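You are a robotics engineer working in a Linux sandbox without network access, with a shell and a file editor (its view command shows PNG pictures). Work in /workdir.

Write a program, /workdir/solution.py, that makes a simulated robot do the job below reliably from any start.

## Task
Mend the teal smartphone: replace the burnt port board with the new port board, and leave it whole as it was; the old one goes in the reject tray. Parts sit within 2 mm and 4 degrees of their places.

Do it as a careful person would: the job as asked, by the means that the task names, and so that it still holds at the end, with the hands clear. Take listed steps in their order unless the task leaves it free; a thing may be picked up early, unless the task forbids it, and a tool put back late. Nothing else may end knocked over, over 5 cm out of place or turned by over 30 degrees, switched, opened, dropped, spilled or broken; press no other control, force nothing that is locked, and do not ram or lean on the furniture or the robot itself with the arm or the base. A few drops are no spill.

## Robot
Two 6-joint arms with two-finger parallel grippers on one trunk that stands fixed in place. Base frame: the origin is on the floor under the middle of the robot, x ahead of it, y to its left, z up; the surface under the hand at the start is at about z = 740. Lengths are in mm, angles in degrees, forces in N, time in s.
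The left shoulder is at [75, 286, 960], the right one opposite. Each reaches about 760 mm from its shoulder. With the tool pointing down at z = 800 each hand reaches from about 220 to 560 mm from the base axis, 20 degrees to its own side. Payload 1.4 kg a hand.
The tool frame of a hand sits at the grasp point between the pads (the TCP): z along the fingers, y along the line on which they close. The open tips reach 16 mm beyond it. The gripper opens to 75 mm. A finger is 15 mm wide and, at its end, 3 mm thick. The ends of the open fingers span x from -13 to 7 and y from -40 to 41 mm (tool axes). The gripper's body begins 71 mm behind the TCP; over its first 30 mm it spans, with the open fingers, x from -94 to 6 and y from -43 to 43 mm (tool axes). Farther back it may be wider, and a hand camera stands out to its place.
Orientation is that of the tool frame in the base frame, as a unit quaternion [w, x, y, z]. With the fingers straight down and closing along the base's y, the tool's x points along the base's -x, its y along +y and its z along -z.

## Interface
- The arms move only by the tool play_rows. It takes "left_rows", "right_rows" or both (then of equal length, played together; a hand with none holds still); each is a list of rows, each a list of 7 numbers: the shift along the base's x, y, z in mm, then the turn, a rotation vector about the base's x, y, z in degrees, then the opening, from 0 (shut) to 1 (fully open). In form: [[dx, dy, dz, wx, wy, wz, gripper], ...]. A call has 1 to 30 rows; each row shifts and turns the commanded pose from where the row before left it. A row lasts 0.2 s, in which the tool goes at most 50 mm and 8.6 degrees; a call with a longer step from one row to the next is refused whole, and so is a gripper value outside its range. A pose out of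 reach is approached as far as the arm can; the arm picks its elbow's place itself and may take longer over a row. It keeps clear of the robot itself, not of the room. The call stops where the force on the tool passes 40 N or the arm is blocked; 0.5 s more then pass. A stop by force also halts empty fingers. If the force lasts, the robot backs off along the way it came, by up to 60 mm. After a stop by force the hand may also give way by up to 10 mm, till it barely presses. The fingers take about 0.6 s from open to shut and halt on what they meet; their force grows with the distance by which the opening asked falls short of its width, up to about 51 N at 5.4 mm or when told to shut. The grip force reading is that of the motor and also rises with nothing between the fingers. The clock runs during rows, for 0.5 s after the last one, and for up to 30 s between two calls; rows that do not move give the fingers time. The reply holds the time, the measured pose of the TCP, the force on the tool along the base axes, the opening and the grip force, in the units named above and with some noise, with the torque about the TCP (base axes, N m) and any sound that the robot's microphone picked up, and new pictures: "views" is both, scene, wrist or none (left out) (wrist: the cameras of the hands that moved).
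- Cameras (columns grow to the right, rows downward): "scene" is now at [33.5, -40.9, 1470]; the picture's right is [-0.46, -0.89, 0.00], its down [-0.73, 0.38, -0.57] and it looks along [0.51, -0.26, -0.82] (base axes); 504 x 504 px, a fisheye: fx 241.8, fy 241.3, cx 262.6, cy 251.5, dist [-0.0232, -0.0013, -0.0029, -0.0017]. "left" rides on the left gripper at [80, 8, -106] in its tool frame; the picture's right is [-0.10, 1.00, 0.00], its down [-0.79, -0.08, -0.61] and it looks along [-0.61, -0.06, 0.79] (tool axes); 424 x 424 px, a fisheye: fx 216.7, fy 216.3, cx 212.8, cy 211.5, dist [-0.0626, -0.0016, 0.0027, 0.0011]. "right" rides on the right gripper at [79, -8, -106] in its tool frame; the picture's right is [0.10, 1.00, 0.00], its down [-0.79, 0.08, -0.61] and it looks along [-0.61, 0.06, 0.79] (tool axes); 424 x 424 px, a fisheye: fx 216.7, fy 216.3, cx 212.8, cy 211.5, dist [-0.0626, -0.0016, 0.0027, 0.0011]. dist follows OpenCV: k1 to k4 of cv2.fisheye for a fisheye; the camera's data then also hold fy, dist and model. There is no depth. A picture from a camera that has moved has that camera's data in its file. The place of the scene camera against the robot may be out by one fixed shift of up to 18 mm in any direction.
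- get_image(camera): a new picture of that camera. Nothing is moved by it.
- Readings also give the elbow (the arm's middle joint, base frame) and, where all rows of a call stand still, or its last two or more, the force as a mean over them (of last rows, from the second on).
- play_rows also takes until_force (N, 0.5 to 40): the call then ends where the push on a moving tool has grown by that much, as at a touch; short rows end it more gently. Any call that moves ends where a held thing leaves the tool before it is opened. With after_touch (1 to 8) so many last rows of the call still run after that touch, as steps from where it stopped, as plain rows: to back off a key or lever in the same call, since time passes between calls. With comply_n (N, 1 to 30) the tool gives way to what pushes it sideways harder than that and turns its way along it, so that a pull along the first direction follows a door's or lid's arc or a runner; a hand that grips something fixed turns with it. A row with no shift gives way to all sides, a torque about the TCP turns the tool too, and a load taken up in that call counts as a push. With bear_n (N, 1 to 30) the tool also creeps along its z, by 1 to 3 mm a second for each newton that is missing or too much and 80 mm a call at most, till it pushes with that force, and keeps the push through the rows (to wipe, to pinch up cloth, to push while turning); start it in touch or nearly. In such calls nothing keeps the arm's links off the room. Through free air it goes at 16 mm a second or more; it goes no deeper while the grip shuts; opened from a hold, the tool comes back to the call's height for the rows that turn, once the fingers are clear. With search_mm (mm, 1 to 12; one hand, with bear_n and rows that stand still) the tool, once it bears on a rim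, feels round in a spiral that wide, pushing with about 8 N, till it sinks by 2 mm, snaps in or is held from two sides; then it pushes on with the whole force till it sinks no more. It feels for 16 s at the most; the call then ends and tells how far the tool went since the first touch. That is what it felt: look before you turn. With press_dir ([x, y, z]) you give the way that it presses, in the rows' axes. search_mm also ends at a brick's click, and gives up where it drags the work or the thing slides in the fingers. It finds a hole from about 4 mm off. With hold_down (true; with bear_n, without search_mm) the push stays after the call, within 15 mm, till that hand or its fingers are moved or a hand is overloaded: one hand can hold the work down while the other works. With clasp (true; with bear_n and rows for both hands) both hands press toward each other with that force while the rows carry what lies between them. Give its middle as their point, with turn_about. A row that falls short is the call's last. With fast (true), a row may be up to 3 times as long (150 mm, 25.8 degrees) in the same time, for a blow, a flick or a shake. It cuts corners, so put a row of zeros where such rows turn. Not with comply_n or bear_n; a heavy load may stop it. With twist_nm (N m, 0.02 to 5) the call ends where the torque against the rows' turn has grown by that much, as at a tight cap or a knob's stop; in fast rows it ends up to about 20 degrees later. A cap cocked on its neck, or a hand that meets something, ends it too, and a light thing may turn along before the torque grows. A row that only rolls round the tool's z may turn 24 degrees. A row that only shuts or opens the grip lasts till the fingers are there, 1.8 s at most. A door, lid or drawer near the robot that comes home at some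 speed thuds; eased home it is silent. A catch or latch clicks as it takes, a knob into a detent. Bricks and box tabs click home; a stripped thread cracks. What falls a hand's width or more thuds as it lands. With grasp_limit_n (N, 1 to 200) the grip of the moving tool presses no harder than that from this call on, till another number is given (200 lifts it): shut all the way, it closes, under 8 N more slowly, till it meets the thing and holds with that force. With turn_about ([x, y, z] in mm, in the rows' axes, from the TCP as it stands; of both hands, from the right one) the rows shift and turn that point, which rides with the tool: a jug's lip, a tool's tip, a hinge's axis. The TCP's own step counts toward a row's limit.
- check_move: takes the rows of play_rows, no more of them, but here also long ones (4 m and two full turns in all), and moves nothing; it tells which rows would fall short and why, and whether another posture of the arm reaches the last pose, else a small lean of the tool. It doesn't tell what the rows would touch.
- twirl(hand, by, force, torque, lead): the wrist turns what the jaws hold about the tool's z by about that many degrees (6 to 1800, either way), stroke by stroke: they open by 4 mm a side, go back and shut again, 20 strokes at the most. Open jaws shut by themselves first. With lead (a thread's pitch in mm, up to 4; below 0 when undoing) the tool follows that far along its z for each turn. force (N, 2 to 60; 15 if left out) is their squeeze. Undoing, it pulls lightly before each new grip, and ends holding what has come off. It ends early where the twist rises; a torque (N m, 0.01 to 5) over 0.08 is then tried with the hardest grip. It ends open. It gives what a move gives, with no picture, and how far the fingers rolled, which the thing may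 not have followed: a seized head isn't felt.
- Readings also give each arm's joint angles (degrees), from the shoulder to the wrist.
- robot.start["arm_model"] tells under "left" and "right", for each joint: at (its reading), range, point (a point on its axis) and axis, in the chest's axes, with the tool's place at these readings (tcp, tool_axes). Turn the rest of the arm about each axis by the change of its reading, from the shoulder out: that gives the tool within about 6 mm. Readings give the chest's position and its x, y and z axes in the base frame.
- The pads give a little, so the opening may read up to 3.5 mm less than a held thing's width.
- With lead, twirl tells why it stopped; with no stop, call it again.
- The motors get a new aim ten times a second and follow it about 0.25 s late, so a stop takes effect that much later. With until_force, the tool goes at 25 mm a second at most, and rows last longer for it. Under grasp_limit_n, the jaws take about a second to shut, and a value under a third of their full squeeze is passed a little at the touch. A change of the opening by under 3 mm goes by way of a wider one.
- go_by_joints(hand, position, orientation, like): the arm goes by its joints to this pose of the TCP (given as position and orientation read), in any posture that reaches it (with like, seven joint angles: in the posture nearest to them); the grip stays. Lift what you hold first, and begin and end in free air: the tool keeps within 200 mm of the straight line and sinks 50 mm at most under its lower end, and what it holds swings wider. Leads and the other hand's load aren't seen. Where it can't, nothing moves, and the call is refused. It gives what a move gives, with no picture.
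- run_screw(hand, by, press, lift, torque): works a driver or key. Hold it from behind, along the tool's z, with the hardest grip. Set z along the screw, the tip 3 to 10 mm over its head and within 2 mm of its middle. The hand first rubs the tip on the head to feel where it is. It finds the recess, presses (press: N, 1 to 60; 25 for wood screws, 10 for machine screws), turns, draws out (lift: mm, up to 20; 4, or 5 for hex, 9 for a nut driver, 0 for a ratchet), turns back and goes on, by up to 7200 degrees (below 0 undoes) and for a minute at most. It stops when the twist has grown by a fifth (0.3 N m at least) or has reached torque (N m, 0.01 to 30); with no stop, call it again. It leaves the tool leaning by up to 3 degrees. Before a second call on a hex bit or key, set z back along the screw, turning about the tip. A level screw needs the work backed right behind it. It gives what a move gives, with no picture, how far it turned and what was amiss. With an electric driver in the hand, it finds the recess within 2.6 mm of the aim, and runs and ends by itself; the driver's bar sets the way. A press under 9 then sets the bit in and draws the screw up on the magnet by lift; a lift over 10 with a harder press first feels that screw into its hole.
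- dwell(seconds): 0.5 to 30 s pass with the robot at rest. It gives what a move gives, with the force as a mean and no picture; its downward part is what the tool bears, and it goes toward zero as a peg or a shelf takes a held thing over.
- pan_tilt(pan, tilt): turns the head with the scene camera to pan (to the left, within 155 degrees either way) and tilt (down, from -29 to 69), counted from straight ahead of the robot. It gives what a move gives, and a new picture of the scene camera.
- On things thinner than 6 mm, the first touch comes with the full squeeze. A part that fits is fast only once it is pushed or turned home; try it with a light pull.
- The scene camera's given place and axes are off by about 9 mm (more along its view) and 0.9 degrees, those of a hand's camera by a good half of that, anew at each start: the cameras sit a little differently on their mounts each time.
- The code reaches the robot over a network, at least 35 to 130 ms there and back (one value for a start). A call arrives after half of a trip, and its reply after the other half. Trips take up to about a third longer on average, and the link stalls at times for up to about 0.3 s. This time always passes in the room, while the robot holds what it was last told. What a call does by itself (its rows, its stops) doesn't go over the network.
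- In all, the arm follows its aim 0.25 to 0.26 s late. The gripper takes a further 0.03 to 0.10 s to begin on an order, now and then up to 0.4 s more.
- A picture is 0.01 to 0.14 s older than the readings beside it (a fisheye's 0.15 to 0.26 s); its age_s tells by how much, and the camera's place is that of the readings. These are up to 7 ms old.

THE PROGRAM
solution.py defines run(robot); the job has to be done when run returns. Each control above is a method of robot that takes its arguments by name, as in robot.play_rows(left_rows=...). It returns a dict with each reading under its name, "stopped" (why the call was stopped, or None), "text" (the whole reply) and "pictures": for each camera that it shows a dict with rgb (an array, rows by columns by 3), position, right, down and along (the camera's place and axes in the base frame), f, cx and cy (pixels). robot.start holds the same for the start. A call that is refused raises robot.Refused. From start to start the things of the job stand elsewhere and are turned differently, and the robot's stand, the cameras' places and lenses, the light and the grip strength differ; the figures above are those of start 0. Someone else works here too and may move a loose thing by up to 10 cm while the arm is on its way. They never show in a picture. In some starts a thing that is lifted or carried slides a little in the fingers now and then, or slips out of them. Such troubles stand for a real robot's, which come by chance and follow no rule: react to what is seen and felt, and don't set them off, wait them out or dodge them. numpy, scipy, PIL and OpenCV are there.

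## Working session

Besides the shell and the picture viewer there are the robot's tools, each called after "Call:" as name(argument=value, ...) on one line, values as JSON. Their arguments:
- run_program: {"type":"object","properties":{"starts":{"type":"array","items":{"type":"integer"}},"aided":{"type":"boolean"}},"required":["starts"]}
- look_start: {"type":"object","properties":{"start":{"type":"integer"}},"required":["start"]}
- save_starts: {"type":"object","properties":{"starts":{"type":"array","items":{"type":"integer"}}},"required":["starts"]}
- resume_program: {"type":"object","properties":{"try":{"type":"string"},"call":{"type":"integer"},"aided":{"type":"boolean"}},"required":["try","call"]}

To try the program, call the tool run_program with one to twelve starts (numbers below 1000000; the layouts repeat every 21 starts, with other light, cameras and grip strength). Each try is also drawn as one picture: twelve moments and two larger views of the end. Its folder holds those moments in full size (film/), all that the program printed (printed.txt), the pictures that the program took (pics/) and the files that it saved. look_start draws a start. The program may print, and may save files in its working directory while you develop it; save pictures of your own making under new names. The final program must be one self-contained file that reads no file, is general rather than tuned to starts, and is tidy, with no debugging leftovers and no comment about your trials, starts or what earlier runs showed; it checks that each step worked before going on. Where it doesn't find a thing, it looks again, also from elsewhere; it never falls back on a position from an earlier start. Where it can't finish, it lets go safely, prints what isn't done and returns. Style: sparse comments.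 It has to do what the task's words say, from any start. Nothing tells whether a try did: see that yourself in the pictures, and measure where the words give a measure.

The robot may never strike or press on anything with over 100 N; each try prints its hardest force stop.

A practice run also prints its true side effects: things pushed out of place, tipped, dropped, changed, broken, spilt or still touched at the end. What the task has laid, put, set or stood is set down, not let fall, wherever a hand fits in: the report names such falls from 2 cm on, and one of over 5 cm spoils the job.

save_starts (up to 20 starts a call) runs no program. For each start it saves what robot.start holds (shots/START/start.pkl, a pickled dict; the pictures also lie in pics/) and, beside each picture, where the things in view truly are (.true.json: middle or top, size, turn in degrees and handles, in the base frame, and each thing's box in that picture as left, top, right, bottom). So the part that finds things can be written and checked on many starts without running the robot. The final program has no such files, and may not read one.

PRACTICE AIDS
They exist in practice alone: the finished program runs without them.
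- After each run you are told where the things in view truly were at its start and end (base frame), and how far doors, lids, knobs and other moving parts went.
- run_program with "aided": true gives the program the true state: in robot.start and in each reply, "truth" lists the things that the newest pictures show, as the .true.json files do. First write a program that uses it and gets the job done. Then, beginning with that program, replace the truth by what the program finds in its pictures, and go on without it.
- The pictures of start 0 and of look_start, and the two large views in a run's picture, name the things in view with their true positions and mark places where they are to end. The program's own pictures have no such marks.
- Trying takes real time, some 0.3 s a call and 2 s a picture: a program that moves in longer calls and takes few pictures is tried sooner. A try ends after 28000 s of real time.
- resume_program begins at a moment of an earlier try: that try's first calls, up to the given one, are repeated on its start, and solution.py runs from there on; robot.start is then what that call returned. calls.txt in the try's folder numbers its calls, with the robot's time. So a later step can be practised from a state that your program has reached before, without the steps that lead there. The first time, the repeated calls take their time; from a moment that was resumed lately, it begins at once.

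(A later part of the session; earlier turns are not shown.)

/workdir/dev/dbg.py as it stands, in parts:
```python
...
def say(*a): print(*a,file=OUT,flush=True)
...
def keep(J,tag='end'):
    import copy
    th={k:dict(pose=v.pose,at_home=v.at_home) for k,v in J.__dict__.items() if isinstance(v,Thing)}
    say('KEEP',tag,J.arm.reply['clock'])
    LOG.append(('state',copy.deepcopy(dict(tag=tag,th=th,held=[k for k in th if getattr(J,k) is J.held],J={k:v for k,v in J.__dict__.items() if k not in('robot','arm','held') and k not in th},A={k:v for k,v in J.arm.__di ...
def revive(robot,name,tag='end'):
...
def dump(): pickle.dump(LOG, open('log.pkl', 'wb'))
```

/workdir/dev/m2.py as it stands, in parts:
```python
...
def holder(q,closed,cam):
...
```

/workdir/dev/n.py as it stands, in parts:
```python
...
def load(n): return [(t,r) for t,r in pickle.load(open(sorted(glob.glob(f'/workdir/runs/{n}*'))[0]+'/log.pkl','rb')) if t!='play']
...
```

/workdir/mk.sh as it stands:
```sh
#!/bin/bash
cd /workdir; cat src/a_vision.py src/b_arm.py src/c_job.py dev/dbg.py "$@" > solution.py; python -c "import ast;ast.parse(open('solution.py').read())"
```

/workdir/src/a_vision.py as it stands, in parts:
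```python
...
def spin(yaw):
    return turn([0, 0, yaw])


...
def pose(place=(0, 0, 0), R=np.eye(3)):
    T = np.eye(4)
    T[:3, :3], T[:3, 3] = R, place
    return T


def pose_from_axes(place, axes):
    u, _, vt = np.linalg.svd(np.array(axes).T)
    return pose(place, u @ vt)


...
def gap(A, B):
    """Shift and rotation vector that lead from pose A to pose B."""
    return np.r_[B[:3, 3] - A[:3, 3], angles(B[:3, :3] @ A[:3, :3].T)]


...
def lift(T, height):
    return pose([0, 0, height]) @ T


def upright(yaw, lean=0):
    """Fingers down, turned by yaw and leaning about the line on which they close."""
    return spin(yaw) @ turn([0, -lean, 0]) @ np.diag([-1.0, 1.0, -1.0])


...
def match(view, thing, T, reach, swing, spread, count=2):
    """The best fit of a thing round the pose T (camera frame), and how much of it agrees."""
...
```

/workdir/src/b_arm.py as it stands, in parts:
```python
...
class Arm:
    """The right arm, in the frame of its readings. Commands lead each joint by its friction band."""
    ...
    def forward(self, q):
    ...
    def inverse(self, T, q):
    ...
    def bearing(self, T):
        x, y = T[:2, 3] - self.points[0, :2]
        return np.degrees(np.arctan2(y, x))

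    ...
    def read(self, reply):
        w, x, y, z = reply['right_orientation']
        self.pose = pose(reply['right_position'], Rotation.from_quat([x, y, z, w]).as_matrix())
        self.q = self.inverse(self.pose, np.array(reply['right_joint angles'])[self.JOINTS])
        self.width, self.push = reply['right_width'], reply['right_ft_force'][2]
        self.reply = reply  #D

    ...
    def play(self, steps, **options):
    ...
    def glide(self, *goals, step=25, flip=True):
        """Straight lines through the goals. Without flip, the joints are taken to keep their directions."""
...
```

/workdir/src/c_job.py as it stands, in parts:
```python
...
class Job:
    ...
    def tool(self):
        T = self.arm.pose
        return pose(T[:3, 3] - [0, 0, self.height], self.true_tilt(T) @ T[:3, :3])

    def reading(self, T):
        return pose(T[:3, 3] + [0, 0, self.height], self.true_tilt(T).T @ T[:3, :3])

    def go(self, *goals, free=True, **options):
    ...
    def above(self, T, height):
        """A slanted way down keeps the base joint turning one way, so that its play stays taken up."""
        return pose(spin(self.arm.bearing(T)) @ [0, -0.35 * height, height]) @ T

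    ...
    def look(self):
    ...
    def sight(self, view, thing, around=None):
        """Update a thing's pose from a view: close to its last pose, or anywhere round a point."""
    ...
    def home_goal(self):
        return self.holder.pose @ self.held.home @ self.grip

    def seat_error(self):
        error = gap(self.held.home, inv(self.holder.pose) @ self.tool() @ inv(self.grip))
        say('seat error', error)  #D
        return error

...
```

View /workdir/tmp/a.png

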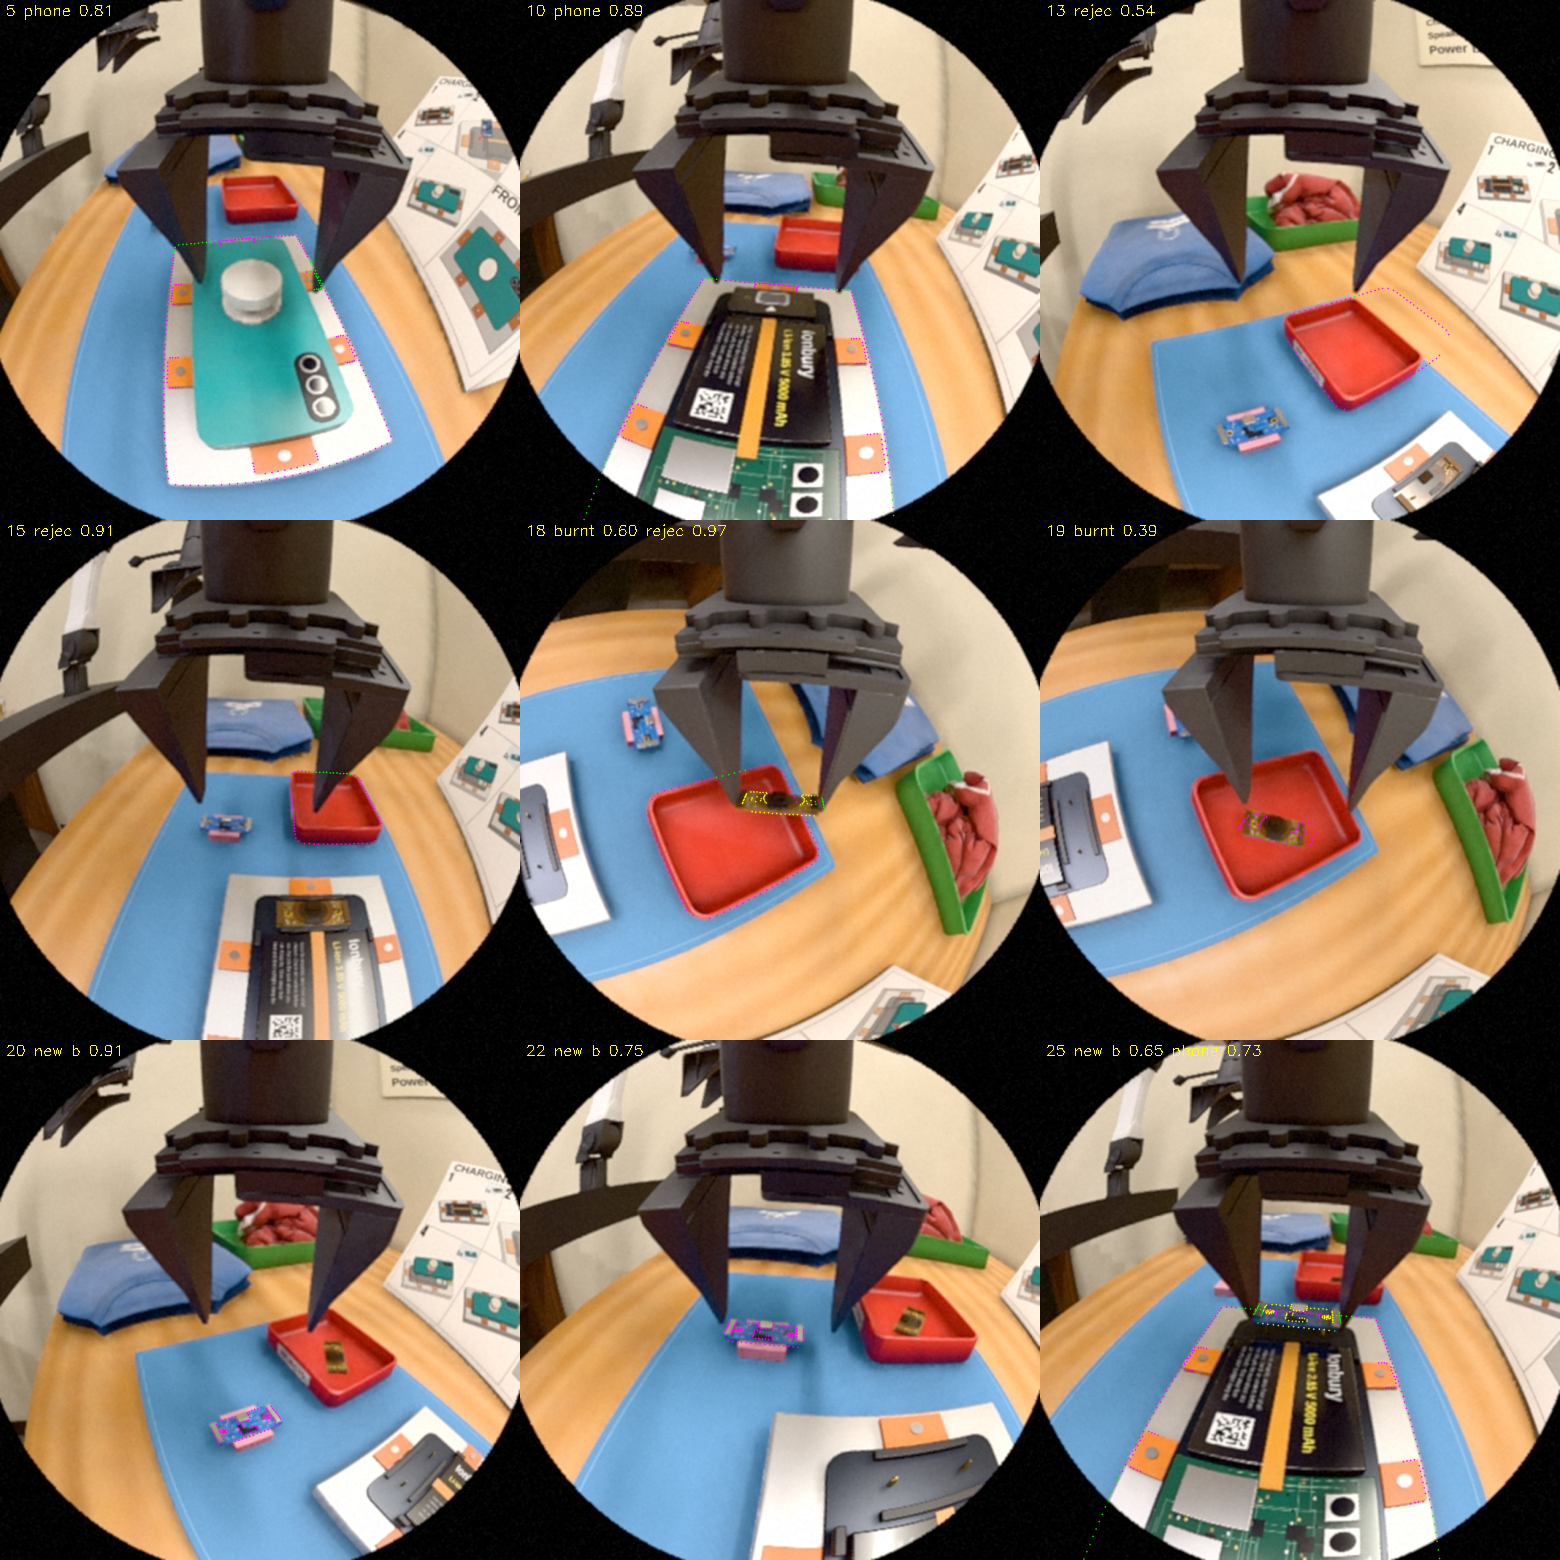

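```bash
cd /workdir; cat > dev/q.py <<'E'
exec(open('/workdir/dev/n.py').read()); exec(open('/workdir/src/b_arm.py').read())
class R: start=pickle.load(open('/workdir/shots/1/start.pkl','rb'))
A=Arm(R); print(A.limits.T)
for name,p in (('bay1',(505,-51.5,790)),('new1',(435,50,780)),('bay2',(455,-1.5,790)),('new2',(385,100,780)),('bay10',(405,-151,790)),('sp10',(317,-355,770))):
    for yaw,leans in ((90,(0,6,12,18,24)),(-90,(0,-6,-12,-18))):
        out=f'{name} {yaw}: '
        for l in leans:
            T=pose(p,upright(yaw,l)); q=A.inverse(T,np.array([A.bearing(T),40,80,60,90,A.bearing(T)-yaw])); e=np.abs(gap(A.forward(q)[0],T)).max()
            out+=f' | {l}: '+(f'q3 {q[2]:.0f} q4 {q[3]:.0f} q6 {q[5]:.0f}' if e<.1 else 'out')
        print(out)
E
python dev/q.py; for s in 5 7; do grep -E 'easiest|sight|held|miss|seat|calib' runs/013_start$s/out.txt | cut -c1-110; echo; done
```

```text
[[-148.  -88.    2.  -88.    2. -118.]
 [ 173.  118.  175.   88.  178.  118.]]
bay1 90:  | 0: out | 6: q3 38 q4 69 q6 -58 | 12: q3 49 q4 61 q6 -59 | 18: q3 57 q4 54 q6 -61 | 24: q3 64 q4 48 q6 -61
bay1 -90:  | 0: q3 60 q4 61 q6 115 | -6: q3 66 q4 55 q6 113 | -12: q3 70 q4 50 q6 111 | -18: q3 74 q4 45 q6 110
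new1 90:  | 0: out | 6: q3 32 q4 70 q6 -45 | 12: q3 49 q4 58 q6 -46 | 18: q3 60 q4 48 q6 -46 | 24: q3 69 q4 40 q6 -47
new1 -90:  | 0: q3 64 q4 58 q6 129 | -6: q3 72 q4 50 q6 128 | -12: q3 78 q4 42 q6 127 | -18: q3 84 q4 35 q6 126
bay2 90:  | 0: q3 35 q4 74 q6 -49 | 6: q3 49 q4 63 q6 -50 | 12: q3 59 q4 55 q6 -52 | 18: q3 67 q4 47 q6 -52 | 24: q3 74 q4 40 q6 -53
bay2 -90:  | 0: q3 70 q4 56 q6 123 | -6: q3 76 q4 50 q6 121 | -12: q3 82 q4 43 q6 120 | -18: q3 86 q4 37 q6 119
new2 90:  | 0: out | 6: q3 25 q4 73 q6 -37 | 12: q3 47 q4 57 q6 -38 | 18: q3 60 q4 46 q6 -38 | 24: q3 70 q4 36 q6 -39
new2 -90:  | 0: q3 65 q4 58 q6 138 | -6: q3 74 q4 48 q6 136 | -12: q3 81 q4 39 q6 135 | -18: q3 88 q4 31 q6 135
bay10 90:  | 0: q3 98 q4 43 q6 -61 | 6: q3 102 q4 40 q6 -63 | 12: q3 105 q4 36 q6 -65 | 18: q3 108 q4 33 q6 -67 | 24: q3 111 q4 30 q6 -69
bay10 -90:  | 0: q3 109 q4 39 q6 107 | -6: q3 111 q4 35 q6 104 | -12: q3 113 q4 32 q6 102 | -18: q3 115 q4 30 q6 100
sp10 90:  | 0: q3 138 q4 24 q6 -92 | 6: q3 137 q4 26 q6 -96 | 12: q3 136 q4 28 q6 -100 | 18: q3 134 q4 31 q6 -105 | 24: q3 132 q4 34 q6 -109
sp10 -90:  | 0: q3 133 q4 25 q6 69 | -6: q3 131 q4 28 q6 66 | -12: q3 128 q4 30 q6 62 | -18: q3 126 q4 33 q6 59
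easiest 0.0
calibrate 0.88 [  77.8    1.4 -112.5]
easiest 0.0
  sight phone 0.94 wide [ 402.2 -113.5    5.4] -0.4
easiest 0.0
easiest 0.0
  sight phone 0.95 [-0.1 -0.3 -0.6 -0.1 -0.1  0.1] [ 402.9 -114.2   -0.6] -0.3
  sight phone 0.92 [ 0.5  1.   0.2  0.3 -0.2  0.1] [ 403.3 -113.1    0.2] -0.2
miss [ 1.  -0.3 -0.7]
  held back cover 0.73 [ 0.1 -0.6  0.8  0.5  0.2 -0.2]
  sight back cover 0.73 [ 0.2 -1.2  0.9 -0.6 -0.  -0.3] [ 403.8 -311.6    0.7] -0.4
easiest 0.0
easiest 0.0
  sight phone 1.0 [-0.7 -0.6  0.7 -0.1 -0.1 -0.1] [ 402.3 -114.     0.7] -0.4
  sight phone 1.0 [-0.   0.9  0.2  0.1  0.   0.1] [ 402.2 -113.     0.2] -0.3
miss [-0.1 -1.1 -2.3]
  held speaker 0.95 [-0.   0.6 -0.2 -1.   0.1  0.3]
  sight speaker 0.98 [ 1.  -3.5 -2.  -2.1  0.3 -0.5] [ 316.7 -258.4   -1. ] -0.4
easiest 13.4
  sight reject tray 0.99 wide [438.   94.6   0.3] -0.3
easiest 0.0
  sight phone 1.0 [ 1.7 -2.2  0.8  0.1 -0.3 -0.3] [ 404.  -115.3    0.8] -0.6
  sight phone 1.0 [-1.5  1.9 -0.9  0.   0.6  0.3] [ 402.1 -113.4   -0.9] -0.3
miss [-0.8 -1.2  0. ]
easiest 14.8
  held burnt board 0.63 [-1.4  0.4 -0.3 -4.7 -0.4 -0.1]
  sight reject tray 1.0 [ 0.9 -1.4  1.7 -0.2 -0.3  0.3] [438.9  93.3   1.9] 0.0
easiest 14.8
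  sight burnt board 0.74 [ 2.6  0.7 -4.7 -2.1  2.7 -4.1] [443.1  92.4   5.2] 50.8
easiest 12.0
  sight new board 0.92 wide [334.5  52.4   7.1] 0.5
easiest 0.0
  sight new board 0.89 [-2.6  0.8 -0.2 -3.4  2.3  0.2] [332.   53.2   6.8] 0.7
  sight new board 0.91 [-0.6 -0.3  1.6 -3.5 -1.4 -1.5] [331.4  52.9   8.4] -0.8
miss [ 0.7  0.6 -0.1]
KEEP new held 118.9
  held new board 0.91 [-0.1 -0.   0.6 -2.8  0.2 -0. ]
  sight phone 0.96 [ 1.5 -1.9  0.6 -0.1 -0.4 -0.3] [ 404.1 -115.3    0.6] -0.6
  held new board 0.94 [ 0.  -0.1  0.2 -0.3  0.6  0.2]
  sight phone 0.96 [-0.5  1.2 -0.5  0.2  0.1  0.1] [ 403.1 -114.    -0.5] -0.5
  held new board 0.93 [-0.  -0.   0.1  0.6 -0.1 -0.1]
  sight phone 0.98 [-0.5  1.2  0.2 -0.   0.2  0.2] [ 402.7 -113.1    0.2] -0.3
seat error [ 2.7 -2.  10.7  1.1 -0.7  0.1]

easiest 0.0
calibrate 0.9 [  76.   -10.8 -104.2]
easiest 0.0
  sight phone 0.98 wide [ 456.5 -178.8   -2. ] -0.1
easiest 0.0
easiest 0.0
  sight phone 0.98 [-0.2  3.  -0.1  0.  -0.4 -0.1] [ 457.4 -174.5   -0.1] -0.2
  sight phone 0.96 [-0.3 -0.6 -0.1  0.1  0.1  0.1] [ 456.4 -175.1   -0.1] -0.1
miss [-0.5 -0.1 -0.4]
  held back cover 0.93 [-0.1 -0.7  0.5 -1.  -0.9  0. ]
  sight back cover 0.89 [ 0.3 -0.9 -1.1 -1.2 -0.2 -0.4] [ 451.8 -369.4   -0.3] -0.4
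easiest 0.0
easiest 0.0
  sight phone 1.0 [ 1.4 -2.2  0.6 -0.1  0.1  0. ] [ 458.  -177.4    0.6] -0.1
  sight phone 1.0 [ 0.   0.   0.2  0.2  0.1 -0.1] [ 458.1 -177.3    0.2] -0.2
miss [ 1.1  0.7 -1.5]
  held speaker 0.99 [-0.  -0.1 -0.1 -0.8 -0.2  0.3]
  sight speaker 0.99 [-0.3 -1.2 -0.9 -2.4  0.2 -0.5] [ 368.7 -319.8   -1.3] -0.7
easiest 24.0
  sight reject tray 0.99 wide [479.9   9.6  -4.5] -12.9
easiest 0.0
  sight phone 1.0 [ 1.8 -1.7 -0.3 -0.2 -0.1 -0.2] [ 460.  -179.1   -0.3] -0.4
  sight phone 1.0 [-1.6  1.7  0.2  0.1  0.   0.2] [ 458.3 -177.1    0.2] -0.1
miss [ 1.2 -0.7 -0.6]
easiest 14.8
  held burnt board 0.68 [ 2.6  0.5 -2.  -4.1  0.8  0.9]
  sight reject tray 0.98 [ 3.3 -4.5 -4.9 -0.1 -1.1 -0.3] [483.2   5.   -9.5] -13.2
easiest 13.6
  sight burnt board 0.75 [ 1.9 -3.2 -7.4 -1.8  2.9  0.3] [486.6  -1.4  -4. ] 56.2
easiest 12.5
  sight new board 0.95 wide [389.9 -15.2   3.9] 1.3
easiest 0.1
  sight new board 0.94 [ 1.  -2.4  3.6 -4.   0.5 -1. ] [391.  -17.6   7.5] 0.3
  sight new board 0.97 [-0.6  0.7 -0.1 -3.7  1.1  0.5] [390.4 -16.9   7.5] 0.7
miss [ 1.   1.6 -0.2]
KEEP new held 117.8
  held new board 0.89 [-0.1 -1.5  1.5 -2.5  0.2 -0.4]
  sight phone 0.99 [ 0.6 -2.6 -0.2  0.1  0.1 -0.2] [ 459.  -179.8   -0.2] -0.3
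  held new board 0.89 [ 0.  -0.3  0.2 -1.6  0.3  0.2]
  sight phone 0.83 [-0.2  1.2 -1.7  0.1 -0.1  0.1] [ 458.8 -178.7   -1.7] -0.2
  held new board 0.88 [-0.   0.2 -0.   1.8 -0.2 -0. ]
  sight phone 0.94 [-0.5  0.2 -0.2  0.3  0.1 -0.1] [ 458.2 -178.6   -0.2] -0.3
seat error [ 2.3  0.3 14.2  2.  -0.6  0.1]
```

```bash
cd /workdir; for s in 5 1 7; do tail -2 runs/013_start$s/calls.txt | cut -c1-150; done
cat > dev/e10.py <<'E'

def run(robot):
    J=revive(robot,RUN); A=J.arm
    try:
        J.go(lift(J.home_goal(),6.5),step=4,flip=False,free=False); J.sight(J.look(),J.holder); J.seat_error()
        J.go(lift(J.home_goal(),-2),step=3,flip=False,free=False); J.sight(J.look(),J.holder); e=J.seat_error()
        if e[2]>3:
            A.play([np.zeros(6)]*3,bear_n=5,search_mm=4,press_dir=[0,0,-1]); say(A.reply['text']); J.sight(J.look(),J.holder); e=J.seat_error()
    finally: keep(J); dump()
E
echo "RUN='013_start5'" > dev/run.py; ./mk.sh dev/run.py dev/e10.py
```

```text
90 125.1 s play_rows
91 125.2 s get_image
96 129.6 s play_rows
97 129.7 s get_image
91 124.1 s play_rows
92 124.1 s get_image
```

Call:
resume_program(try="013_start5", call=91)

```text
start 5: the program crashed; ended at 125 s after 0 calls; force stops 0; side effects: ph port is still touched; picture: runs/014_start5/film.png
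truly, at the start (base frame, mm): new port board middle [335.0, 50.0, 759.0], turned -90.0 degrees; back cover middle [405.0, -115.0, 782.0], turned -90.0 degrees; scrap top [440.0, 90.0, 752.0], turned -90.0 degrees; phone holder middle [405.0, -115.0, 761.0], turned -90.0 degrees; blue job board middle [385.0, -115.0, 772.0], turned -90.0 degrees; reject tray middle [440.0, 90.0, 759.0], turned -90.0 degrees; folded blue t-shirt middle [301.0, 399.0, 769.0], turned -179.0 degrees; folded blue t-shirt middle [305.0, 393.0, 749.0], turned 179.0 degrees; blue t-shirt middle [512.0, -545.0, 796.0], its own corners (two of the hem, then the upper outer ends) [[449.0, -605.0, 745.0], [497.0, -598.0, 745.0], [631.0, -550.0, 745.0], [512.0, -640.0, 745.0]], the middle of its top edge [579.0, -540.0, 815.0], 11% lying open; phone repair leaflet middle [691.0, -18.0, 873.0], turned -90.0 degrees; wash tub middle [521.0, -545.0, 762.0], turned 90.0 degrees
truly, at the end (base frame, mm): new port board middle [408.0, -54.0, 781.0], turned -90.0 degrees; speaker box middle [318.0, -256.0, 750.0], turned -90.0 degrees; back cover middle [405.0, -310.0, 762.0], turned -90.0 degrees; burnt port board middle [443.0, 90.0, 754.0], turned -34.0 degrees; scrap top [440.0, 90.0, 752.0], turned -90.0 degrees; phone holder middle [405.0, -115.0, 761.0], turned -90.0 degrees; blue job board middle [385.0, -115.0, 772.0], turned -90.0 degrees; reject tray middle [440.0, 90.0, 759.0], turned -90.0 degrees; folded blue t-shirt middle [301.0, 399.0, 769.0], turned -179.0 degrees; folded blue t-shirt middle [305.0, 393.0, 749.0], turned 179.0 degrees; phone repair leaflet middle [691.0, -18.0, 873.0], turned -90.0 degrees; red t-shirt middle [600.0, 449.0, 788.0], its own corners (two of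 the hem, then the upper outer ends) [[714.0, 400.0, 746.0], [594.0, 406.0, 746.0], [616.0, 357.0, 746.0], [697.0, 487.0, 777.0]], the middle of its top edge [652.0, 464.0, 824.0], 12% lying open; wash tub middle [602.0, 458.0, 762.0], turned 90.0 degrees
Traceback (most recent call last):
  File "solution.py", line 812, in run
    J=revive(robot,RUN); A=J.arm
  File "solution.py", line 804, in revive
    for k,v in st['th'].items(): getattr(J,k).__dict__.update(v)
                                 ^^^^^^^^^^^^^^^^^^^^^
AttributeError: 'NoneType' object has no attribute '__dict__'. Did you mean: '__dir__'?
```

```bash
cd /workdir; sed -i "s/for k,v in st\['th'\].items(): getattr(J,k).__dict__.update(v)/for k,v in st['th'].items():\n        if k!='held': getattr(J,k).__dict__.update(v)/" dev/dbg.py; ./mk.sh dev/run.py dev/e10.py
```

```text
(no output)
```

Call:
resume_program(try="013_start5", call=91)

```text
start 5: the program ran to its end; ended at 146 s after 6 calls; force stops 0; side effects: ph port is still touched; picture: runs/015_start5/film.png
truly, at the start (base frame, mm): new port board middle [335.0, 50.0, 759.0], turned -90.0 degrees; back cover middle [405.0, -115.0, 782.0], turned -90.0 degrees; scrap top [440.0, 90.0, 752.0], turned -90.0 degrees; phone holder middle [405.0, -115.0, 761.0], turned -90.0 degrees; blue job board middle [385.0, -115.0, 772.0], turned -90.0 degrees; reject tray middle [440.0, 90.0, 759.0], turned -90.0 degrees; folded blue t-shirt middle [301.0, 399.0, 769.0], turned -179.0 degrees; folded blue t-shirt middle [305.0, 393.0, 749.0], turned 179.0 degrees; blue t-shirt middle [512.0, -545.0, 796.0], its own corners (two of the hem, then the upper outer ends) [[449.0, -605.0, 745.0], [497.0, -598.0, 745.0], [631.0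, -550.0, 745.0], [512.0, -640.0, 745.0]], the middle of its top edge [579.0, -540.0, 815.0], 11% lying open; phone repair leaflet middle [691.0, -18.0, 873.0], turned -90.0 degrees; wash tub middle [521.0, -545.0, 762.0], turned 90.0 degrees
truly, at the end (base frame, mm): new port board middle [407.0, -52.0, 776.0], turned -90.0 degrees; speaker box middle [318.0, -256.0, 750.0], turned -90.0 degrees; back cover middle [405.0, -310.0, 762.0], turned -90.0 degrees; burnt port board middle [443.0, 90.0, 754.0], turned -34.0 degrees; scrap top [440.0, 90.0, 752.0], turned -90.0 degrees; phone holder middle [405.0, -115.0, 761.0], turned -90.0 degrees; blue job board middle [385.0, -115.0, 772.0], turned -90.0 degrees; reject tray middle [440.0, 90.0, 759.0], turned -90.0 degrees; folded blue t-shirt middle [301.0, 399.0, 769.0], turned -179.0 degrees; folded blue t-shirt middle [305.0, 393.0, 749.0], turned 179.0 degrees; phone repair leaflet middle [691.0, -18.0, 873.0], turned -90.0 degrees; red t-shirt middle [600.0, 449.0, 788.0], its own corners (two of the hem, then the upper outer ends) [[714.0, 400.0, 746.0], [594.0, 406.0, 746.0], [616.0, 357.0, 746.0], [697.0, 487.0, 777.0]], the middle of its top edge [652.0, 464.0, 824.0], 12% lying open; wash tub middle [602.0, 458.0, 762.0], turned 90.0 degrees
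```

```bash
cd /workdir; cut -c1-400 runs/015_start5/out.txt
```

```text
go [403. -50.  38.] [ 0.9 -1.9  3.9  1.  -0.5  0.2] 1.1 45.5 126.2
look 0
  held new board 0.89 [-0.   0.2 -0.3  0.2  0.2  0.2]
  sight phone 1.0 [-0.4  0.1 -0.2 -0.1 -0.1  0.1] [ 402.5 -112.9   -0.2] -0.3
seat error [ 1.5 -1.6 10.4  1.3 -0.3  0.3]
go [403. -50.  30.] [ 1.5 -0.5  6.5  1.2 -0.4  0.5] 1.3 45.5 127.7
look 1
  held new board 0.92 [ 0.   0.2 -0.   1.6 -0.1  0.1]
  sight phone 0.99 [ 0.4 -0.  -0.1  0.1 -0.1  0. ] [ 402.9 -112.8   -0.1] -0.2
seat error [ 1.2  0.1  4.4  2.7 -0.4  0.6]
   >> None ['the right tool went since the first touch: [0.2, -0.6, 0.4]']
clock: 145.4
left_position: [280.8, 303.0, 997.9]
left_orientation: [-0.001, 0.0, 1.0, -0.003]
left_ft_force: [1.6, 0.6, -0.3]
left_mean force: [0.64, -0.13, -0.13]
left_wrist_torque: [0.04, -0.01, 0.03]
left_width: 75.0
left_gripper_force: 0.1
left_joint angles: [-0.8, -1.4, 0.0, 101.9, 79.6, 89.7, -0.8]
left_elbow: [73.9, 300.0, 1224.0]
right_position: [404.7, -51.1, 784.8]
right_orientation: [0.044, -0.703, 0.71, 0.023]
right_ft_force: [-2.7, -2.7, 8.4]
right_mean force: [-0.49, -0.3, 7.53]
right_wrist_torque: [0.03, 0.09, -0.04]
right_width: 45.5
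right_gripper_force: 26.7
right_joint angles: [39.2, 45.6, 0.0, 85.6, 44.0, 86.9, -50.1]
right_elbow: [221.9, -168.1, 1145.1]
right joints allow a turn about the tool's z of: [170.0, -60.0]
the right tool went since the first touch: [0.2, -0.6, 0.4]
chest position: [-0.1, 0.1, 960.0]
chest axes: [[1.0, 0.0, 0.0001], [0.0, 1.0, 0.0], [-0.0001, 0.0, 1.0]]
head pan, tilt: [1.4, 50.8]
look 2
  held new board 0.87 [ 0.  -0.3  0.4 -1.3 -0.2 -0.4]
  sight phone 0.99 [-0.2 -0.6 -0.9 -0.   0.1 -0. ] [ 402.6 -113.5   -0.9] -0.3
seat error [ 2.3 -0.4  5.1  1.9 -2.2 -0.3]
KEEP end 145.4
```

```bash
cd /workdir; cat > dev/e10.py <<'E'

def run(robot):
    J=revive(robot,RUN); A=J.arm
    def step(dq,still=1):
        q=A.inverse(A.command,A.aim_q)+dq; T=A.forward(q)[0]; A.play([gap(A.command,T)]+[np.zeros(6)]*still); A.command=T; return q
    def true():
        v=J.look(); T,g=match(v,J.holder,v.room@J.holder.pose,18,8,(10,10,8,3,3,4)); return inv(T)@J.mount
    try:
        J.go(lift(J.tool(),14),step=4)
        np.set_printoptions(precision=2)
        for j,d,n in ((3,.12,9),(4,.12,9),(0,.08,9),(2,.12,9),(1,.2,9)):
            q0=A.q.copy(); c0=A.inverse(A.command,A.aim_q); say('joint',j,'cmd-act',c0-q0)
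            for sg in (-1,1):
                rec=[]
                for k in range(n+3*(sg>0)):
                    c=step(np.eye(6)[j]*d*sg); rec.append((c[j]-q0[j],A.q[j]-q0[j]))
                say('  cmd',np.array(rec)[:,0]); say('  act',np.array(rec)[:,1],'others',A.q-q0)
                say('  true-read',gap(inv(J.holder.pose)@J.tool(),true()))
    finally: keep(J); dump()
E
./mk.sh dev/run.py dev/e10.py
```

```text
(no output)
```

Call:
resume_program(try="013_start5", call=91)

```text
start 5: the program ran to its end; ended at 230 s after 116 calls; force stops 0; side effects: ph port is still touched; picture: runs/016_start5/film.png
truly, at the start (base frame, mm): new port board middle [335.0, 50.0, 759.0], turned -90.0 degrees; back cover middle [405.0, -115.0, 782.0], turned -90.0 degrees; scrap top [440.0, 90.0, 752.0], turned -90.0 degrees; phone holder middle [405.0, -115.0, 761.0], turned -90.0 degrees; blue job board middle [385.0, -115.0, 772.0], turned -90.0 degrees; reject tray middle [440.0, 90.0, 759.0], turned -90.0 degrees; folded blue t-shirt middle [301.0, 399.0, 769.0], turned -179.0 degrees; folded blue t-shirt middle [305.0, 393.0, 749.0], turned 179.0 degrees; blue t-shirt middle [512.0, -545.0, 796.0], its own corners (two of the hem, then the upper outer ends) [[449.0, -605.0, 745.0], [497.0, -598.0, 745.0], [631.0, -550.0, 745.0], [512.0, -640.0, 745.0]], the middle of its top edge [579.0, -540.0, 815.0], 11% lying open; phone repair leaflet middle [691.0, -18.0, 873.0], turned -90.0 degrees; wash tub middle [521.0, -545.0, 762.0], turned 90.0 degrees
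truly, at the end (base frame, mm): new port board middle [403.0, -55.0, 797.0], turned -90.0 degrees; speaker box middle [318.0, -256.0, 750.0], turned -90.0 degrees; back cover middle [405.0, -310.0, 762.0], turned -90.0 degrees; burnt port board middle [443.0, 90.0, 754.0], turned -34.0 degrees; scrap top [440.0, 90.0, 752.0], turned -90.0 degrees; phone holder middle [405.0, -115.0, 761.0], turned -90.0 degrees; blue job board middle [385.0, -115.0, 772.0], turned -90.0 degrees; reject tray middle [440.0, 90.0, 759.0], turned -90.0 degrees; folded blue t-shirt middle [301.0, 399.0, 769.0], turned -179.0 degrees; folded blue t-shirt middle [305.0, 393.0, 749.0], turned 179.0 degrees; phone repair leaflet middle [691.0, -18.0, 873.0], turned -90.0 degrees; red t-shirt middle [600.0, 449.0, 788.0], its own corners (two of the hem, then the upper outer ends) [[714.0, 400.0, 746.0], [594.0, 406.0, 746.0], [616.0, 357.0, 746.0], [697.0, 487.0, 777.0]], the middle of its top edge [652.0, 464.0, 824.0], 12% lying open; wash tub middle [602.0, 458.0, 762.0], turned 90.0 degrees
```

```bash
cd /workdir; grep -vE 'look|held' runs/016_start5/out.txt | cut -c1-200
```

```text
go [406. -52.  57.] [-3.4 -2.7 -5.3 -0.2  0.5 -0.1] -1.0 45.5 126.8
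joint 3 cmd-act [ 0.05 -0.98 -0.6   0.73 -0.14 -0.03]
  cmd [ 0.61  0.49  0.37  0.25  0.13  0.01 -0.11 -0.23 -0.35]
  act [ 0.18  0.16  0.21  0.36  0.2   0.02  0.04 -0.14 -0.11] others [-0.06 -0.07 -0.5  -0.11 -0.08 -0.12]
  true-read [-0.3   0.79 -0.16 -0.01  0.4   0.03]
  cmd [-0.23 -0.11  0.01  0.13  0.25  0.37  0.49  0.61  0.73  0.85  0.97  1.09]
  act [-0.08 -0.07 -0.19 -0.1  -0.22 -0.21 -0.23 -0.2   0.06  0.04 -0.1   1.04] others [ 0.01 -0.27 -0.41  1.04 -0.08 -0.  ]
  true-read [-0.47  0.74 -0.12  0.13  0.02  0.13]
joint 4 cmd-act [ 0.04 -0.7  -0.19  0.06 -0.07 -0.03]
  cmd [-0.19 -0.31 -0.43 -0.55 -0.67 -0.79 -0.91 -1.03 -1.15]
  act [-0.13 -0.13 -0.37 -0.36 -0.37 -0.25 -0.49 -0.49 -0.83] others [-0.01 -0.1   0.1  -0.14 -0.83 -0.07]
  true-read [-0.04  0.66  0.16  0.12  0.45  0.09]
  cmd [-1.03 -0.91 -0.79 -0.67 -0.55 -0.43 -0.31 -0.19 -0.07  0.05  0.17  0.29]
  act [-0.83 -0.83 -0.84 -0.84 -0.72 -0.72 -0.73 -0.42 -0.42 -0.42 -0.42 -0.42] others [-0.03 -0.1  -0.27 -0.28 -0.42 -0.07]
  true-read [-0.34  0.85  0.06  0.16  0.53  0.09]
joint 0 cmd-act [ 0.07 -0.6   0.08  0.33  0.71  0.04]
  cmd [-0.01 -0.09 -0.17 -0.25 -0.33 -0.41 -0.49 -0.57 -0.65]
  act [-0.02 -0.03 -0.09 -0.13 -0.17 -0.18 -0.3  -0.3  -0.36] others [-0.36 -0.19  0.17  0.1   0.35  0.03]
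  true-read [-1.21  2.29 -0.14  0.05  0.38  0.34]
  cmd [-0.57 -0.49 -0.41 -0.33 -0.25 -0.17 -0.09 -0.01  0.07  0.15  0.23  0.31]
  act [-0.44 -0.43 -0.39 -0.34 -0.27 -0.23 -0.17 -0.15 -0.13 -0.08  0.01  0.01] others [ 0.01 -0.01 -0.12  0.32  0.37 -0.09]
  true-read [ 0.17  0.18  0.26  0.14  0.21 -0.15]
joint 2 cmd-act [ 0.3  -0.59  0.2   0.01  0.35  0.14]
  cmd [ 0.08 -0.04 -0.16 -0.28 -0.4  -0.52 -0.64 -0.76 -0.88]
  act [-0.35 -0.42 -0.56 -0.38 -0.38 -0.66 -0.67 -0.69 -0.67] others [ 0.04 -0.17 -0.67 -0.32 -0.01  0.  ]
  true-read [ 0.21  0.27 -0.22 -0.01  0.38 -0.05]
  cmd [-0.76 -0.64 -0.52 -0.4  -0.28 -0.16 -0.04  0.08  0.2   0.32  0.44  0.56]
  act [-0.81 -0.7  -0.26 -0.35 -0.2  -0.18 -0.04  0.03  0.03 -0.04  0.23  0.2 ] others [ 0.13 -0.06  0.2  -0.07  0.25  0.12]
  true-read [0.3  0.42 0.27 0.22 0.41 0.07]
joint 1 cmd-act [ 0.17 -0.54  0.35  0.08  0.1   0.02]
  cmd [-0.74 -0.94 -1.14 -1.34 -1.54 -1.74 -1.94 -2.14 -2.34]
  act [-0.03 -0.01 -0.11 -0.16 -0.17 -0.23 -0.74 -0.83 -0.89] others [ 0.05 -0.89 -0.05  0.02 -0.1   0.  ]
  true-read [-0.24 -0.08 -0.45  0.12  0.27  0.05]
  cmd [-2.14 -1.94 -1.74 -1.54 -1.34 -1.14 -0.94 -0.74 -0.54 -0.34 -0.14  0.06]
  act [-1.13 -1.09 -1.08 -0.98 -1.05 -1.11 -1.12 -1.04 -1.12 -1.09 -0.43 -0.34] others [ 0.02 -0.34  0.37 -0.13 -0.13 -0.14]
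  true-read [0.16 0.77 0.58 0.14 0.35 0.01]
KEEP end 230.4
```

```bash
cd /workdir; cat > dev/q.py <<'E'
exec(open('/workdir/dev/n.py').read())
np.set_printoptions(precision=3)
L=[r for t,r in load('016_start5') if t=='pic']
X=None
for r in L:
    p=r['pic']; rep=r['rep']; w,x,y,z=rep['right_orientation']; B=pose(rep['right_position'],Rotation.from_quat([x,y,z,w]).as_matrix())
    C=pose_from_axes(p['position'],[p['right'],p['down'],p['along']]); M=inv(B)@C
    if X is None: X=M; print(p['position'],p['right'],rep['right_orientation'],rep['right_position'])
    print(gap(X,M),rep['right_joint angles'])
E
python dev/q.py
cat > dev/e10.py <<'E'

def run(robot):
    J=revive(robot,RUN); A=J.arm
    def step(dq,still=1):
        q=A.inverse(A.command,A.aim_q)+dq; T=A.forward(q)[0]; A.play([gap(A.command,T)]+[np.zeros(6)]*still); A.command=T; return q
    try:
        J.go(lift(J.tool(),14),step=4)
        np.set_printoptions(precision=1)
        for j,d,n in ((3,.12,9),(4,.12,9),(0,.08,9),(2,.12,9),(1,.2,9)):
            p0=A.pose[:3,3].copy(); col=A.forward(A.q)[1][:3,j]; u=col/norm(col); c0=A.inverse(A.command,A.aim_q); say('joint',j,col)
            for sg in (-1,1):
                rec=[]
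                for k in range(n+3*(sg>0)):
                    c=step(np.eye(6)[j]*d*sg); m=A.pose[:3,3]-p0; rec.append(((c[j]-c0[j])*norm(col),m@u,norm(m-u*(m@u))))
                say('  cmd',np.array(rec)[:,0]); say('  act',np.array(rec)[:,1]); say('  off',np.array(rec)[:,2])
    finally: keep(J); dump()
E
./mk.sh dev/run.py dev/e10.py
```

```text
[ 411.6 -141.6  901.3] [-0.996 -0.091 -0.015] [0.036, -0.704, 0.708, 0.032] [405.3, -52.7, 802.7]
[0. 0. 0. 0. 0. 0.] [38.6, 44.6, 0.0, 82.9, 48.8, 85.9, -50.9]
[ 0.622 -0.063  0.048 -0.002 -0.12  -0.082] [38.7, 44.3, 0.0, 83.2, 49.8, 85.9, -50.9]
[ 0.054 -0.021 -0.094 -0.047 -0.064 -0.018] [38.7, 44.3, 0.0, 83.2, 49.8, 85.0, -50.9]
[ 0.153  0.216 -0.11   0.027 -0.02  -0.035] [38.7, 44.2, 0.0, 82.9, 49.6, 85.5, -50.9]
[-0.24  -0.261 -0.148 -0.051  0.061 -0.085] [38.3, 44.2, 0.0, 82.8, 49.8, 85.9, -50.9]
[ 0.143  0.093 -0.367  0.072 -0.059  0.018] [38.7, 44.2, 0.0, 82.8, 49.8, 85.9, -50.9]
[ 0.124 -0.086  0.004 -0.024  0.001 -0.07 ] [38.7, 44.2, 0.0, 81.9, 49.7, 85.9, -51.0]
[ 0.097 -0.152  0.023 -0.008 -0.121 -0.102] [38.8, 44.2, 0.0, 82.9, 49.8, 86.0, -50.9]
[ 0.079  0.102 -0.006  0.028 -0.035 -0.102] [38.9, 43.2, 0.0, 83.0, 49.8, 86.0, -50.9]
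[ 0.025  0.185 -0.119  0.012 -0.019  0.002] [38.8, 43.9, 0.0, 83.2, 49.7, 86.0, -51.0]
```

Call:
resume_program(try="013_start5", call=91)

```text
start 5: the program ran to its end; ended at 229 s after 106 calls; force stops 0; side effects: ph port is still touched; picture: runs/017_start5/film.png
truly, at the start (base frame, mm): new port board middle [335.0, 50.0, 759.0], turned -90.0 degrees; back cover middle [405.0, -115.0, 782.0], turned -90.0 degrees; scrap top [440.0, 90.0, 752.0], turned -90.0 degrees; phone holder middle [405.0, -115.0, 761.0], turned -90.0 degrees; blue job board middle [385.0, -115.0, 772.0], turned -90.0 degrees; reject tray middle [440.0, 90.0, 759.0], turned -90.0 degrees; folded blue t-shirt middle [301.0, 399.0, 769.0], turned -179.0 degrees; folded blue t-shirt middle [305.0, 393.0, 749.0], turned 179.0 degrees; blue t-shirt middle [512.0, -545.0, 796.0], its own corners (two of the hem, then the upper outer ends) [[449.0, -605.0, 745.0], [497.0, -598.0, 745.0], [631.0, -550.0, 745.0], [512.0, -640.0, 745.0]], the middle of its top edge [579.0, -540.0, 815.0], 11% lying open; phone repair leaflet middle [691.0, -18.0, 873.0], turned -90.0 degrees; wash tub middle [521.0, -545.0, 762.0], turned 90.0 degrees
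truly, at the end (base frame, mm): new port board middle [405.0, -54.0, 799.0], turned -90.0 degrees; speaker box middle [318.0, -256.0, 750.0], turned -90.0 degrees; back cover middle [405.0, -310.0, 762.0], turned -90.0 degrees; burnt port board middle [443.0, 90.0, 754.0], turned -34.0 degrees; scrap top [440.0, 90.0, 752.0], turned -90.0 degrees; phone holder middle [405.0, -115.0, 761.0], turned -90.0 degrees; blue job board middle [385.0, -115.0, 772.0], turned -90.0 degrees; reject tray middle [440.0, 90.0, 759.0], turned -90.0 degrees; folded blue t-shirt middle [301.0, 399.0, 769.0], turned -179.0 degrees; folded blue t-shirt middle [305.0, 393.0, 749.0], turned 179.0 degrees; phone repair leaflet middle [691.0, -18.0, 873.0], turned -90.0 degrees; red t-shirt middle [600.0, 449.0, 788.0], its own corners (two of the hem, then the upper outer ends) [[714.0, 400.0, 746.0], [594.0, 406.0, 746.0], [616.0, 357.0, 746.0], [697.0, 487.0, 777.0]], the middle of its top edge [652.0, 464.0, 824.0], 12% lying open; wash tub middle [602.0, 458.0, 762.0], turned 90.0 degrees
```

```bash
cd /workdir; grep -vE 'look|held' runs/017_start5/out.txt | cut -c1-200
```

```text
go [406. -52.  57.] [-3.1 -3.4 -5.7 -0.3  0.5 -0.1] -1.8 45.5 126.8
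joint 3 [-3.3 -2.7  0.3]
  cmd [-0.5 -1.  -1.5 -2.  -2.6 -3.1 -3.6 -4.1 -4.6]
  act [-0.2 -0.5 -1.6 -1.5 -2.  -2.3 -2.4 -2.5 -5. ]
  off [0.9 1.3 1.9 2.  2.3 2.7 2.7 2.8 3.1]
  cmd [-4.1 -3.6 -3.1 -2.6 -2.  -1.5 -1.  -0.5 -0.   0.5  1.   1.5]
  act [-5.1 -4.8 -4.9 -4.9 -4.4 -2.4 -2.4 -1.  -1.  -1.1 -1.   0.7]
  off [3.1 3.2 3.3 3.4 3.5 3.3 3.5 3.5 3.6 3.7 3.7 5.5]
joint 4 [ 1.8 -2.3  0.4]
  cmd [-0.4 -0.7 -1.1 -1.4 -1.8 -2.1 -2.5 -2.8 -3.2]
  act [-0.1 -0.3 -0.9 -0.9 -1.1 -1.3 -1.8 -1.7 -2.3]
  off [0.1 0.2 0.1 0.1 1.9 1.3 1.3 1.4 1.4]
  cmd [-2.8 -2.5 -2.1 -1.8 -1.4 -1.1 -0.7 -0.4  0.   0.4  0.7  1.1]
  act [-2.  -1.9 -2.1 -2.  -2.  -1.6 -1.8 -1.6 -1.7 -1.1 -1.2 -0.7]
  off [1.5 1.5 1.2 1.2 1.2 1.  0.8 0.7 0.8 2.  1.9 1.9]
joint 0 [-4.3  6.   0. ]
  cmd [-0.6 -1.2 -1.8 -2.4 -2.9 -3.5 -4.1 -4.7 -5.3]
  act [-0.4 -0.5 -1.3 -1.5 -1.5 -2.2 -2.4 -3.8 -3.8]
  off [0.2 0.2 0.1 0.1 0.1 0.1 0.2 0.3 0.3]
  cmd [-4.7 -4.1 -3.5 -2.9 -2.4 -1.8 -1.2 -0.6 -0.   0.6  1.2  1.8]
  act [-3.9 -3.8 -3.5 -3.3 -2.9 -2.3 -1.8 -1.6 -1.6 -1.3 -0.7 -0.7]
  off [0.2 0.4 0.3 0.3 0.3 0.4 0.5 0.5 0.6 0.7 0.6 0.5]
joint 2 [-4.7 -3.7 -3.8]
  cmd [-0.9 -1.7 -2.6 -3.4 -4.3 -5.1 -6.  -6.8 -7.7]
  act [-0.2 -1.3 -2.2 -2.4 -4.  -4.2 -4.2 -7.4 -7.3]
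  off [0.1 0.2 0.4 0.3 0.8 1.  0.9 1.3 1.2]
  cmd [-6.8 -6.  -5.1 -4.3 -3.4 -2.6 -1.7 -0.9  0.   0.9  1.7  2.6]
  act [-7.3 -7.3 -7.6 -7.1 -3.5 -3.6 -3.5 -2.6 -2.6  0.5  2.1  2. ]
  off [1.2 1.1 0.7 0.6 0.8 0.8 1.1 0.9 0.8 0.9 1.4 1.2]
joint 1 [-2.1 -1.7 -7. ]
  cmd [ -1.5  -3.   -4.5  -6.   -7.5  -9.  -10.5 -12.  -13.5]
  act [-0.1  0.  -0.9 -0.7 -0.9 -0.8 -5.4 -5.3 -5.3]
  off [0.1 0.4 1.2 0.9 0.9 0.1 1.1 0.8 0.4]
  cmd [-12.  -10.5  -9.   -7.5  -6.   -4.5  -3.   -1.5  -0.    1.5   3.    4.5]
  act [-5.6 -5.8 -5.5 -5.5 -5.4 -5.5 -5.4 -5.3 -5.  -5.  -4.8 -4.2]
  off [0.5 1.2 0.2 0.3 0.2 1.  1.1 1.  0.2 0.2 0.2 1. ]
KEEP end 229.0
```

```bash
cd /workdir; cat > dev/e10.py <<'E'

def run(robot):
    J=revive(robot,RUN); A=J.arm
    try:
        np.set_printoptions(precision=1)
        for contact in (0,1):
          for h,st in ((10,4),(10,10),(16,6)):
            G=lift(J.home_goal(),16) if not contact else pose([0,-5,0])@lift(J.home_goal(),6.5)
            rec=[]
            for k in range(7):
                A.glide(J.reading(J.above(G,h)),J.reading(J.above(G,0) if not contact else lift(G,-6)) ,step=st) if not contact else A.glide(J.reading(J.above(G,h)),J.reading(G),J.reading(lift(G,-6)),step=st)
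                rec.append(np.r_[gap(G,J.tool())[:3]@spin(A.bearing(G)),A.push])
            say(contact,h,st); say(np.array(rec).T)
    finally: keep(J); dump()
E
./mk.sh dev/run.py dev/e10.py
```

```text
(no output)
```

Call:
resume_program(try="013_start5", call=91)

```text
start 5: the program ran to its end; ended at 214 s after 42 calls; force stops 0; side effects: ph port is still touched; picture: runs/018_start5/film.png
truly, at the start (base frame, mm): new port board middle [335.0, 50.0, 759.0], turned -90.0 degrees; back cover middle [405.0, -115.0, 782.0], turned -90.0 degrees; scrap top [440.0, 90.0, 752.0], turned -90.0 degrees; phone holder middle [405.0, -115.0, 761.0], turned -90.0 degrees; blue job board middle [385.0, -115.0, 772.0], turned -90.0 degrees; reject tray middle [440.0, 90.0, 759.0], turned -90.0 degrees; folded blue t-shirt middle [301.0, 399.0, 769.0], turned -179.0 degrees; folded blue t-shirt middle [305.0, 393.0, 749.0], turned 179.0 degrees; blue t-shirt middle [512.0, -545.0, 796.0], its own corners (two of the hem, then the upper outer ends) [[449.0, -605.0, 745.0], [497.0, -598.0, 745.0], [631.0, -550.0, 745.0], [512.0, -640.0, 745.0]], the middle of its top edge [579.0, -540.0, 815.0], 11% lying open; phone repair leaflet middle [691.0, -18.0, 873.0], turned -90.0 degrees; wash tub middle [521.0, -545.0, 762.0], turned 90.0 degrees
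truly, at the end (base frame, mm): new port board middle [403.0, -59.0, 775.0], turned -90.0 degrees; speaker box middle [318.0, -256.0, 750.0], turned -90.0 degrees; back cover middle [405.0, -310.0, 762.0], turned -90.0 degrees; burnt port board middle [443.0, 90.0, 754.0], turned -34.0 degrees; scrap top [440.0, 90.0, 752.0], turned -90.0 degrees; phone holder middle [405.0, -115.0, 761.0], turned -90.0 degrees; blue job board middle [385.0, -115.0, 772.0], turned -90.0 degrees; reject tray middle [440.0, 90.0, 759.0], turned -90.0 degrees; folded blue t-shirt middle [301.0, 399.0, 769.0], turned -179.0 degrees; folded blue t-shirt middle [305.0, 393.0, 749.0], turned 179.0 degrees; phone repair leaflet middle [691.0, -18.0, 873.0], turned -90.0 degrees; red t-shirt middle [600.0, 449.0, 788.0], its own corners (two of the hem, then the upper outer ends) [[714.0, 400.0, 746.0], [594.0, 406.0, 746.0], [616.0, 357.0, 746.0], [697.0, 487.0, 777.0]], the middle of its top edge [652.0, 464.0, 824.0], 12% lying open; wash tub middle [602.0, 458.0, 762.0], turned 90.0 degrees
```

```bash
cd /workdir; grep -vE 'look|held' runs/018_start5/out.txt | cut -c1-200
```

```text
0 10 4
[[-3.  -1.8 -2.7 -1.7 -2.1 -4.6 -3.3]
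 [ 3.1  2.8  3.   3.5  3.4  3.4  3.1]
 [-4.4 -3.7 -4.3 -5.1 -4.1 -5.2 -4.9]
 [ 1.7  0.9  2.2  1.5  2.3  1.3  0.9]]
0 10 10
[[-1.7 -1.7 -3.3 -2.9 -4.7 -2.  -2.1]
 [ 2.6  3.1  2.5  2.5  2.   2.7  3.4]
 [-3.1 -4.7 -6.2 -6.3 -4.5 -0.9 -2. ]
 [ 1.   0.9  1.7  0.3  0.9  2.1  1.8]]
0 16 6
[[-5.5 -1.9 -2.8 -1.5 -2.9 -2.5 -2.9]
 [ 2.6  1.5  1.3  0.7  1.3  0.6  3.2]
 [-5.6 -4.1 -4.4 -4.2 -5.7 -2.8 -2.8]
 [ 0.8  1.1  1.8  1.2  1.6  1.1  1.7]]
1 10 4
[[-2.  -1.3 -0.3 -2.6 -2.  -1.9 -2.9]
 [ 3.1  3.1  3.   1.   2.4  2.4  1.6]
 [-0.2 -0.1 -0.4 -0.3 -0.5 -0.4 -0.5]
 [ 4.8  7.7  6.9  6.2  6.7  6.4  7.5]]
1 10 10
[[-4.4 -4.4 -5.2 -6.1 -7.5 -2.  -5.8]
 [ 1.9  1.2  1.5  1.6  1.7  2.7  2. ]
 [-0.6 -0.7 -0.6 -0.6 -0.4 -0.3 -0.5]
 [ 6.2  6.8  6.6  7.6  7.1  7.4  7.1]]
1 16 6
[[-2.3 -4.2 -4.3 -4.3 -3.3 -4.9 -3.5]
 [ 1.3 -0.   0.5  0.4  0.6  0.4 -0.5]
 [-0.6 -0.7 -0.7 -0.7 -0.2  0.4 -0.1]
 [ 6.3  7.3  6.1  6.1  6.2  5.4  8.5]]
KEEP end 213.9
```

```bash
cd /workdir; cat > dev/e10.py <<'E'

def run(robot):
    J=revive(robot,RUN); A=J.arm
    try:
        np.set_printoptions(precision=1); bias=np.zeros(3); g0=J.grip
        for k in range(24):
            G=pose(bias)@lift(J.home_goal(),6.5)
            A.glide(J.reading(lift(G,5)),J.reading(J.above(G,12)),J.reading(G),J.reading(lift(G,-10)),step=4)
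            J.sight(J.look(),J.holder); e=J.seat_error(); say('HOP',k,bias,e,A.push,A.heard)
            if e[2]>3: bias-=0.6*J.holder.pose[:3,:3]@(e[:3]*[1,1,0])
    finally: keep(J); dump()
E
./mk.sh dev/run.py dev/e10.py
```

```text
(no output)
```

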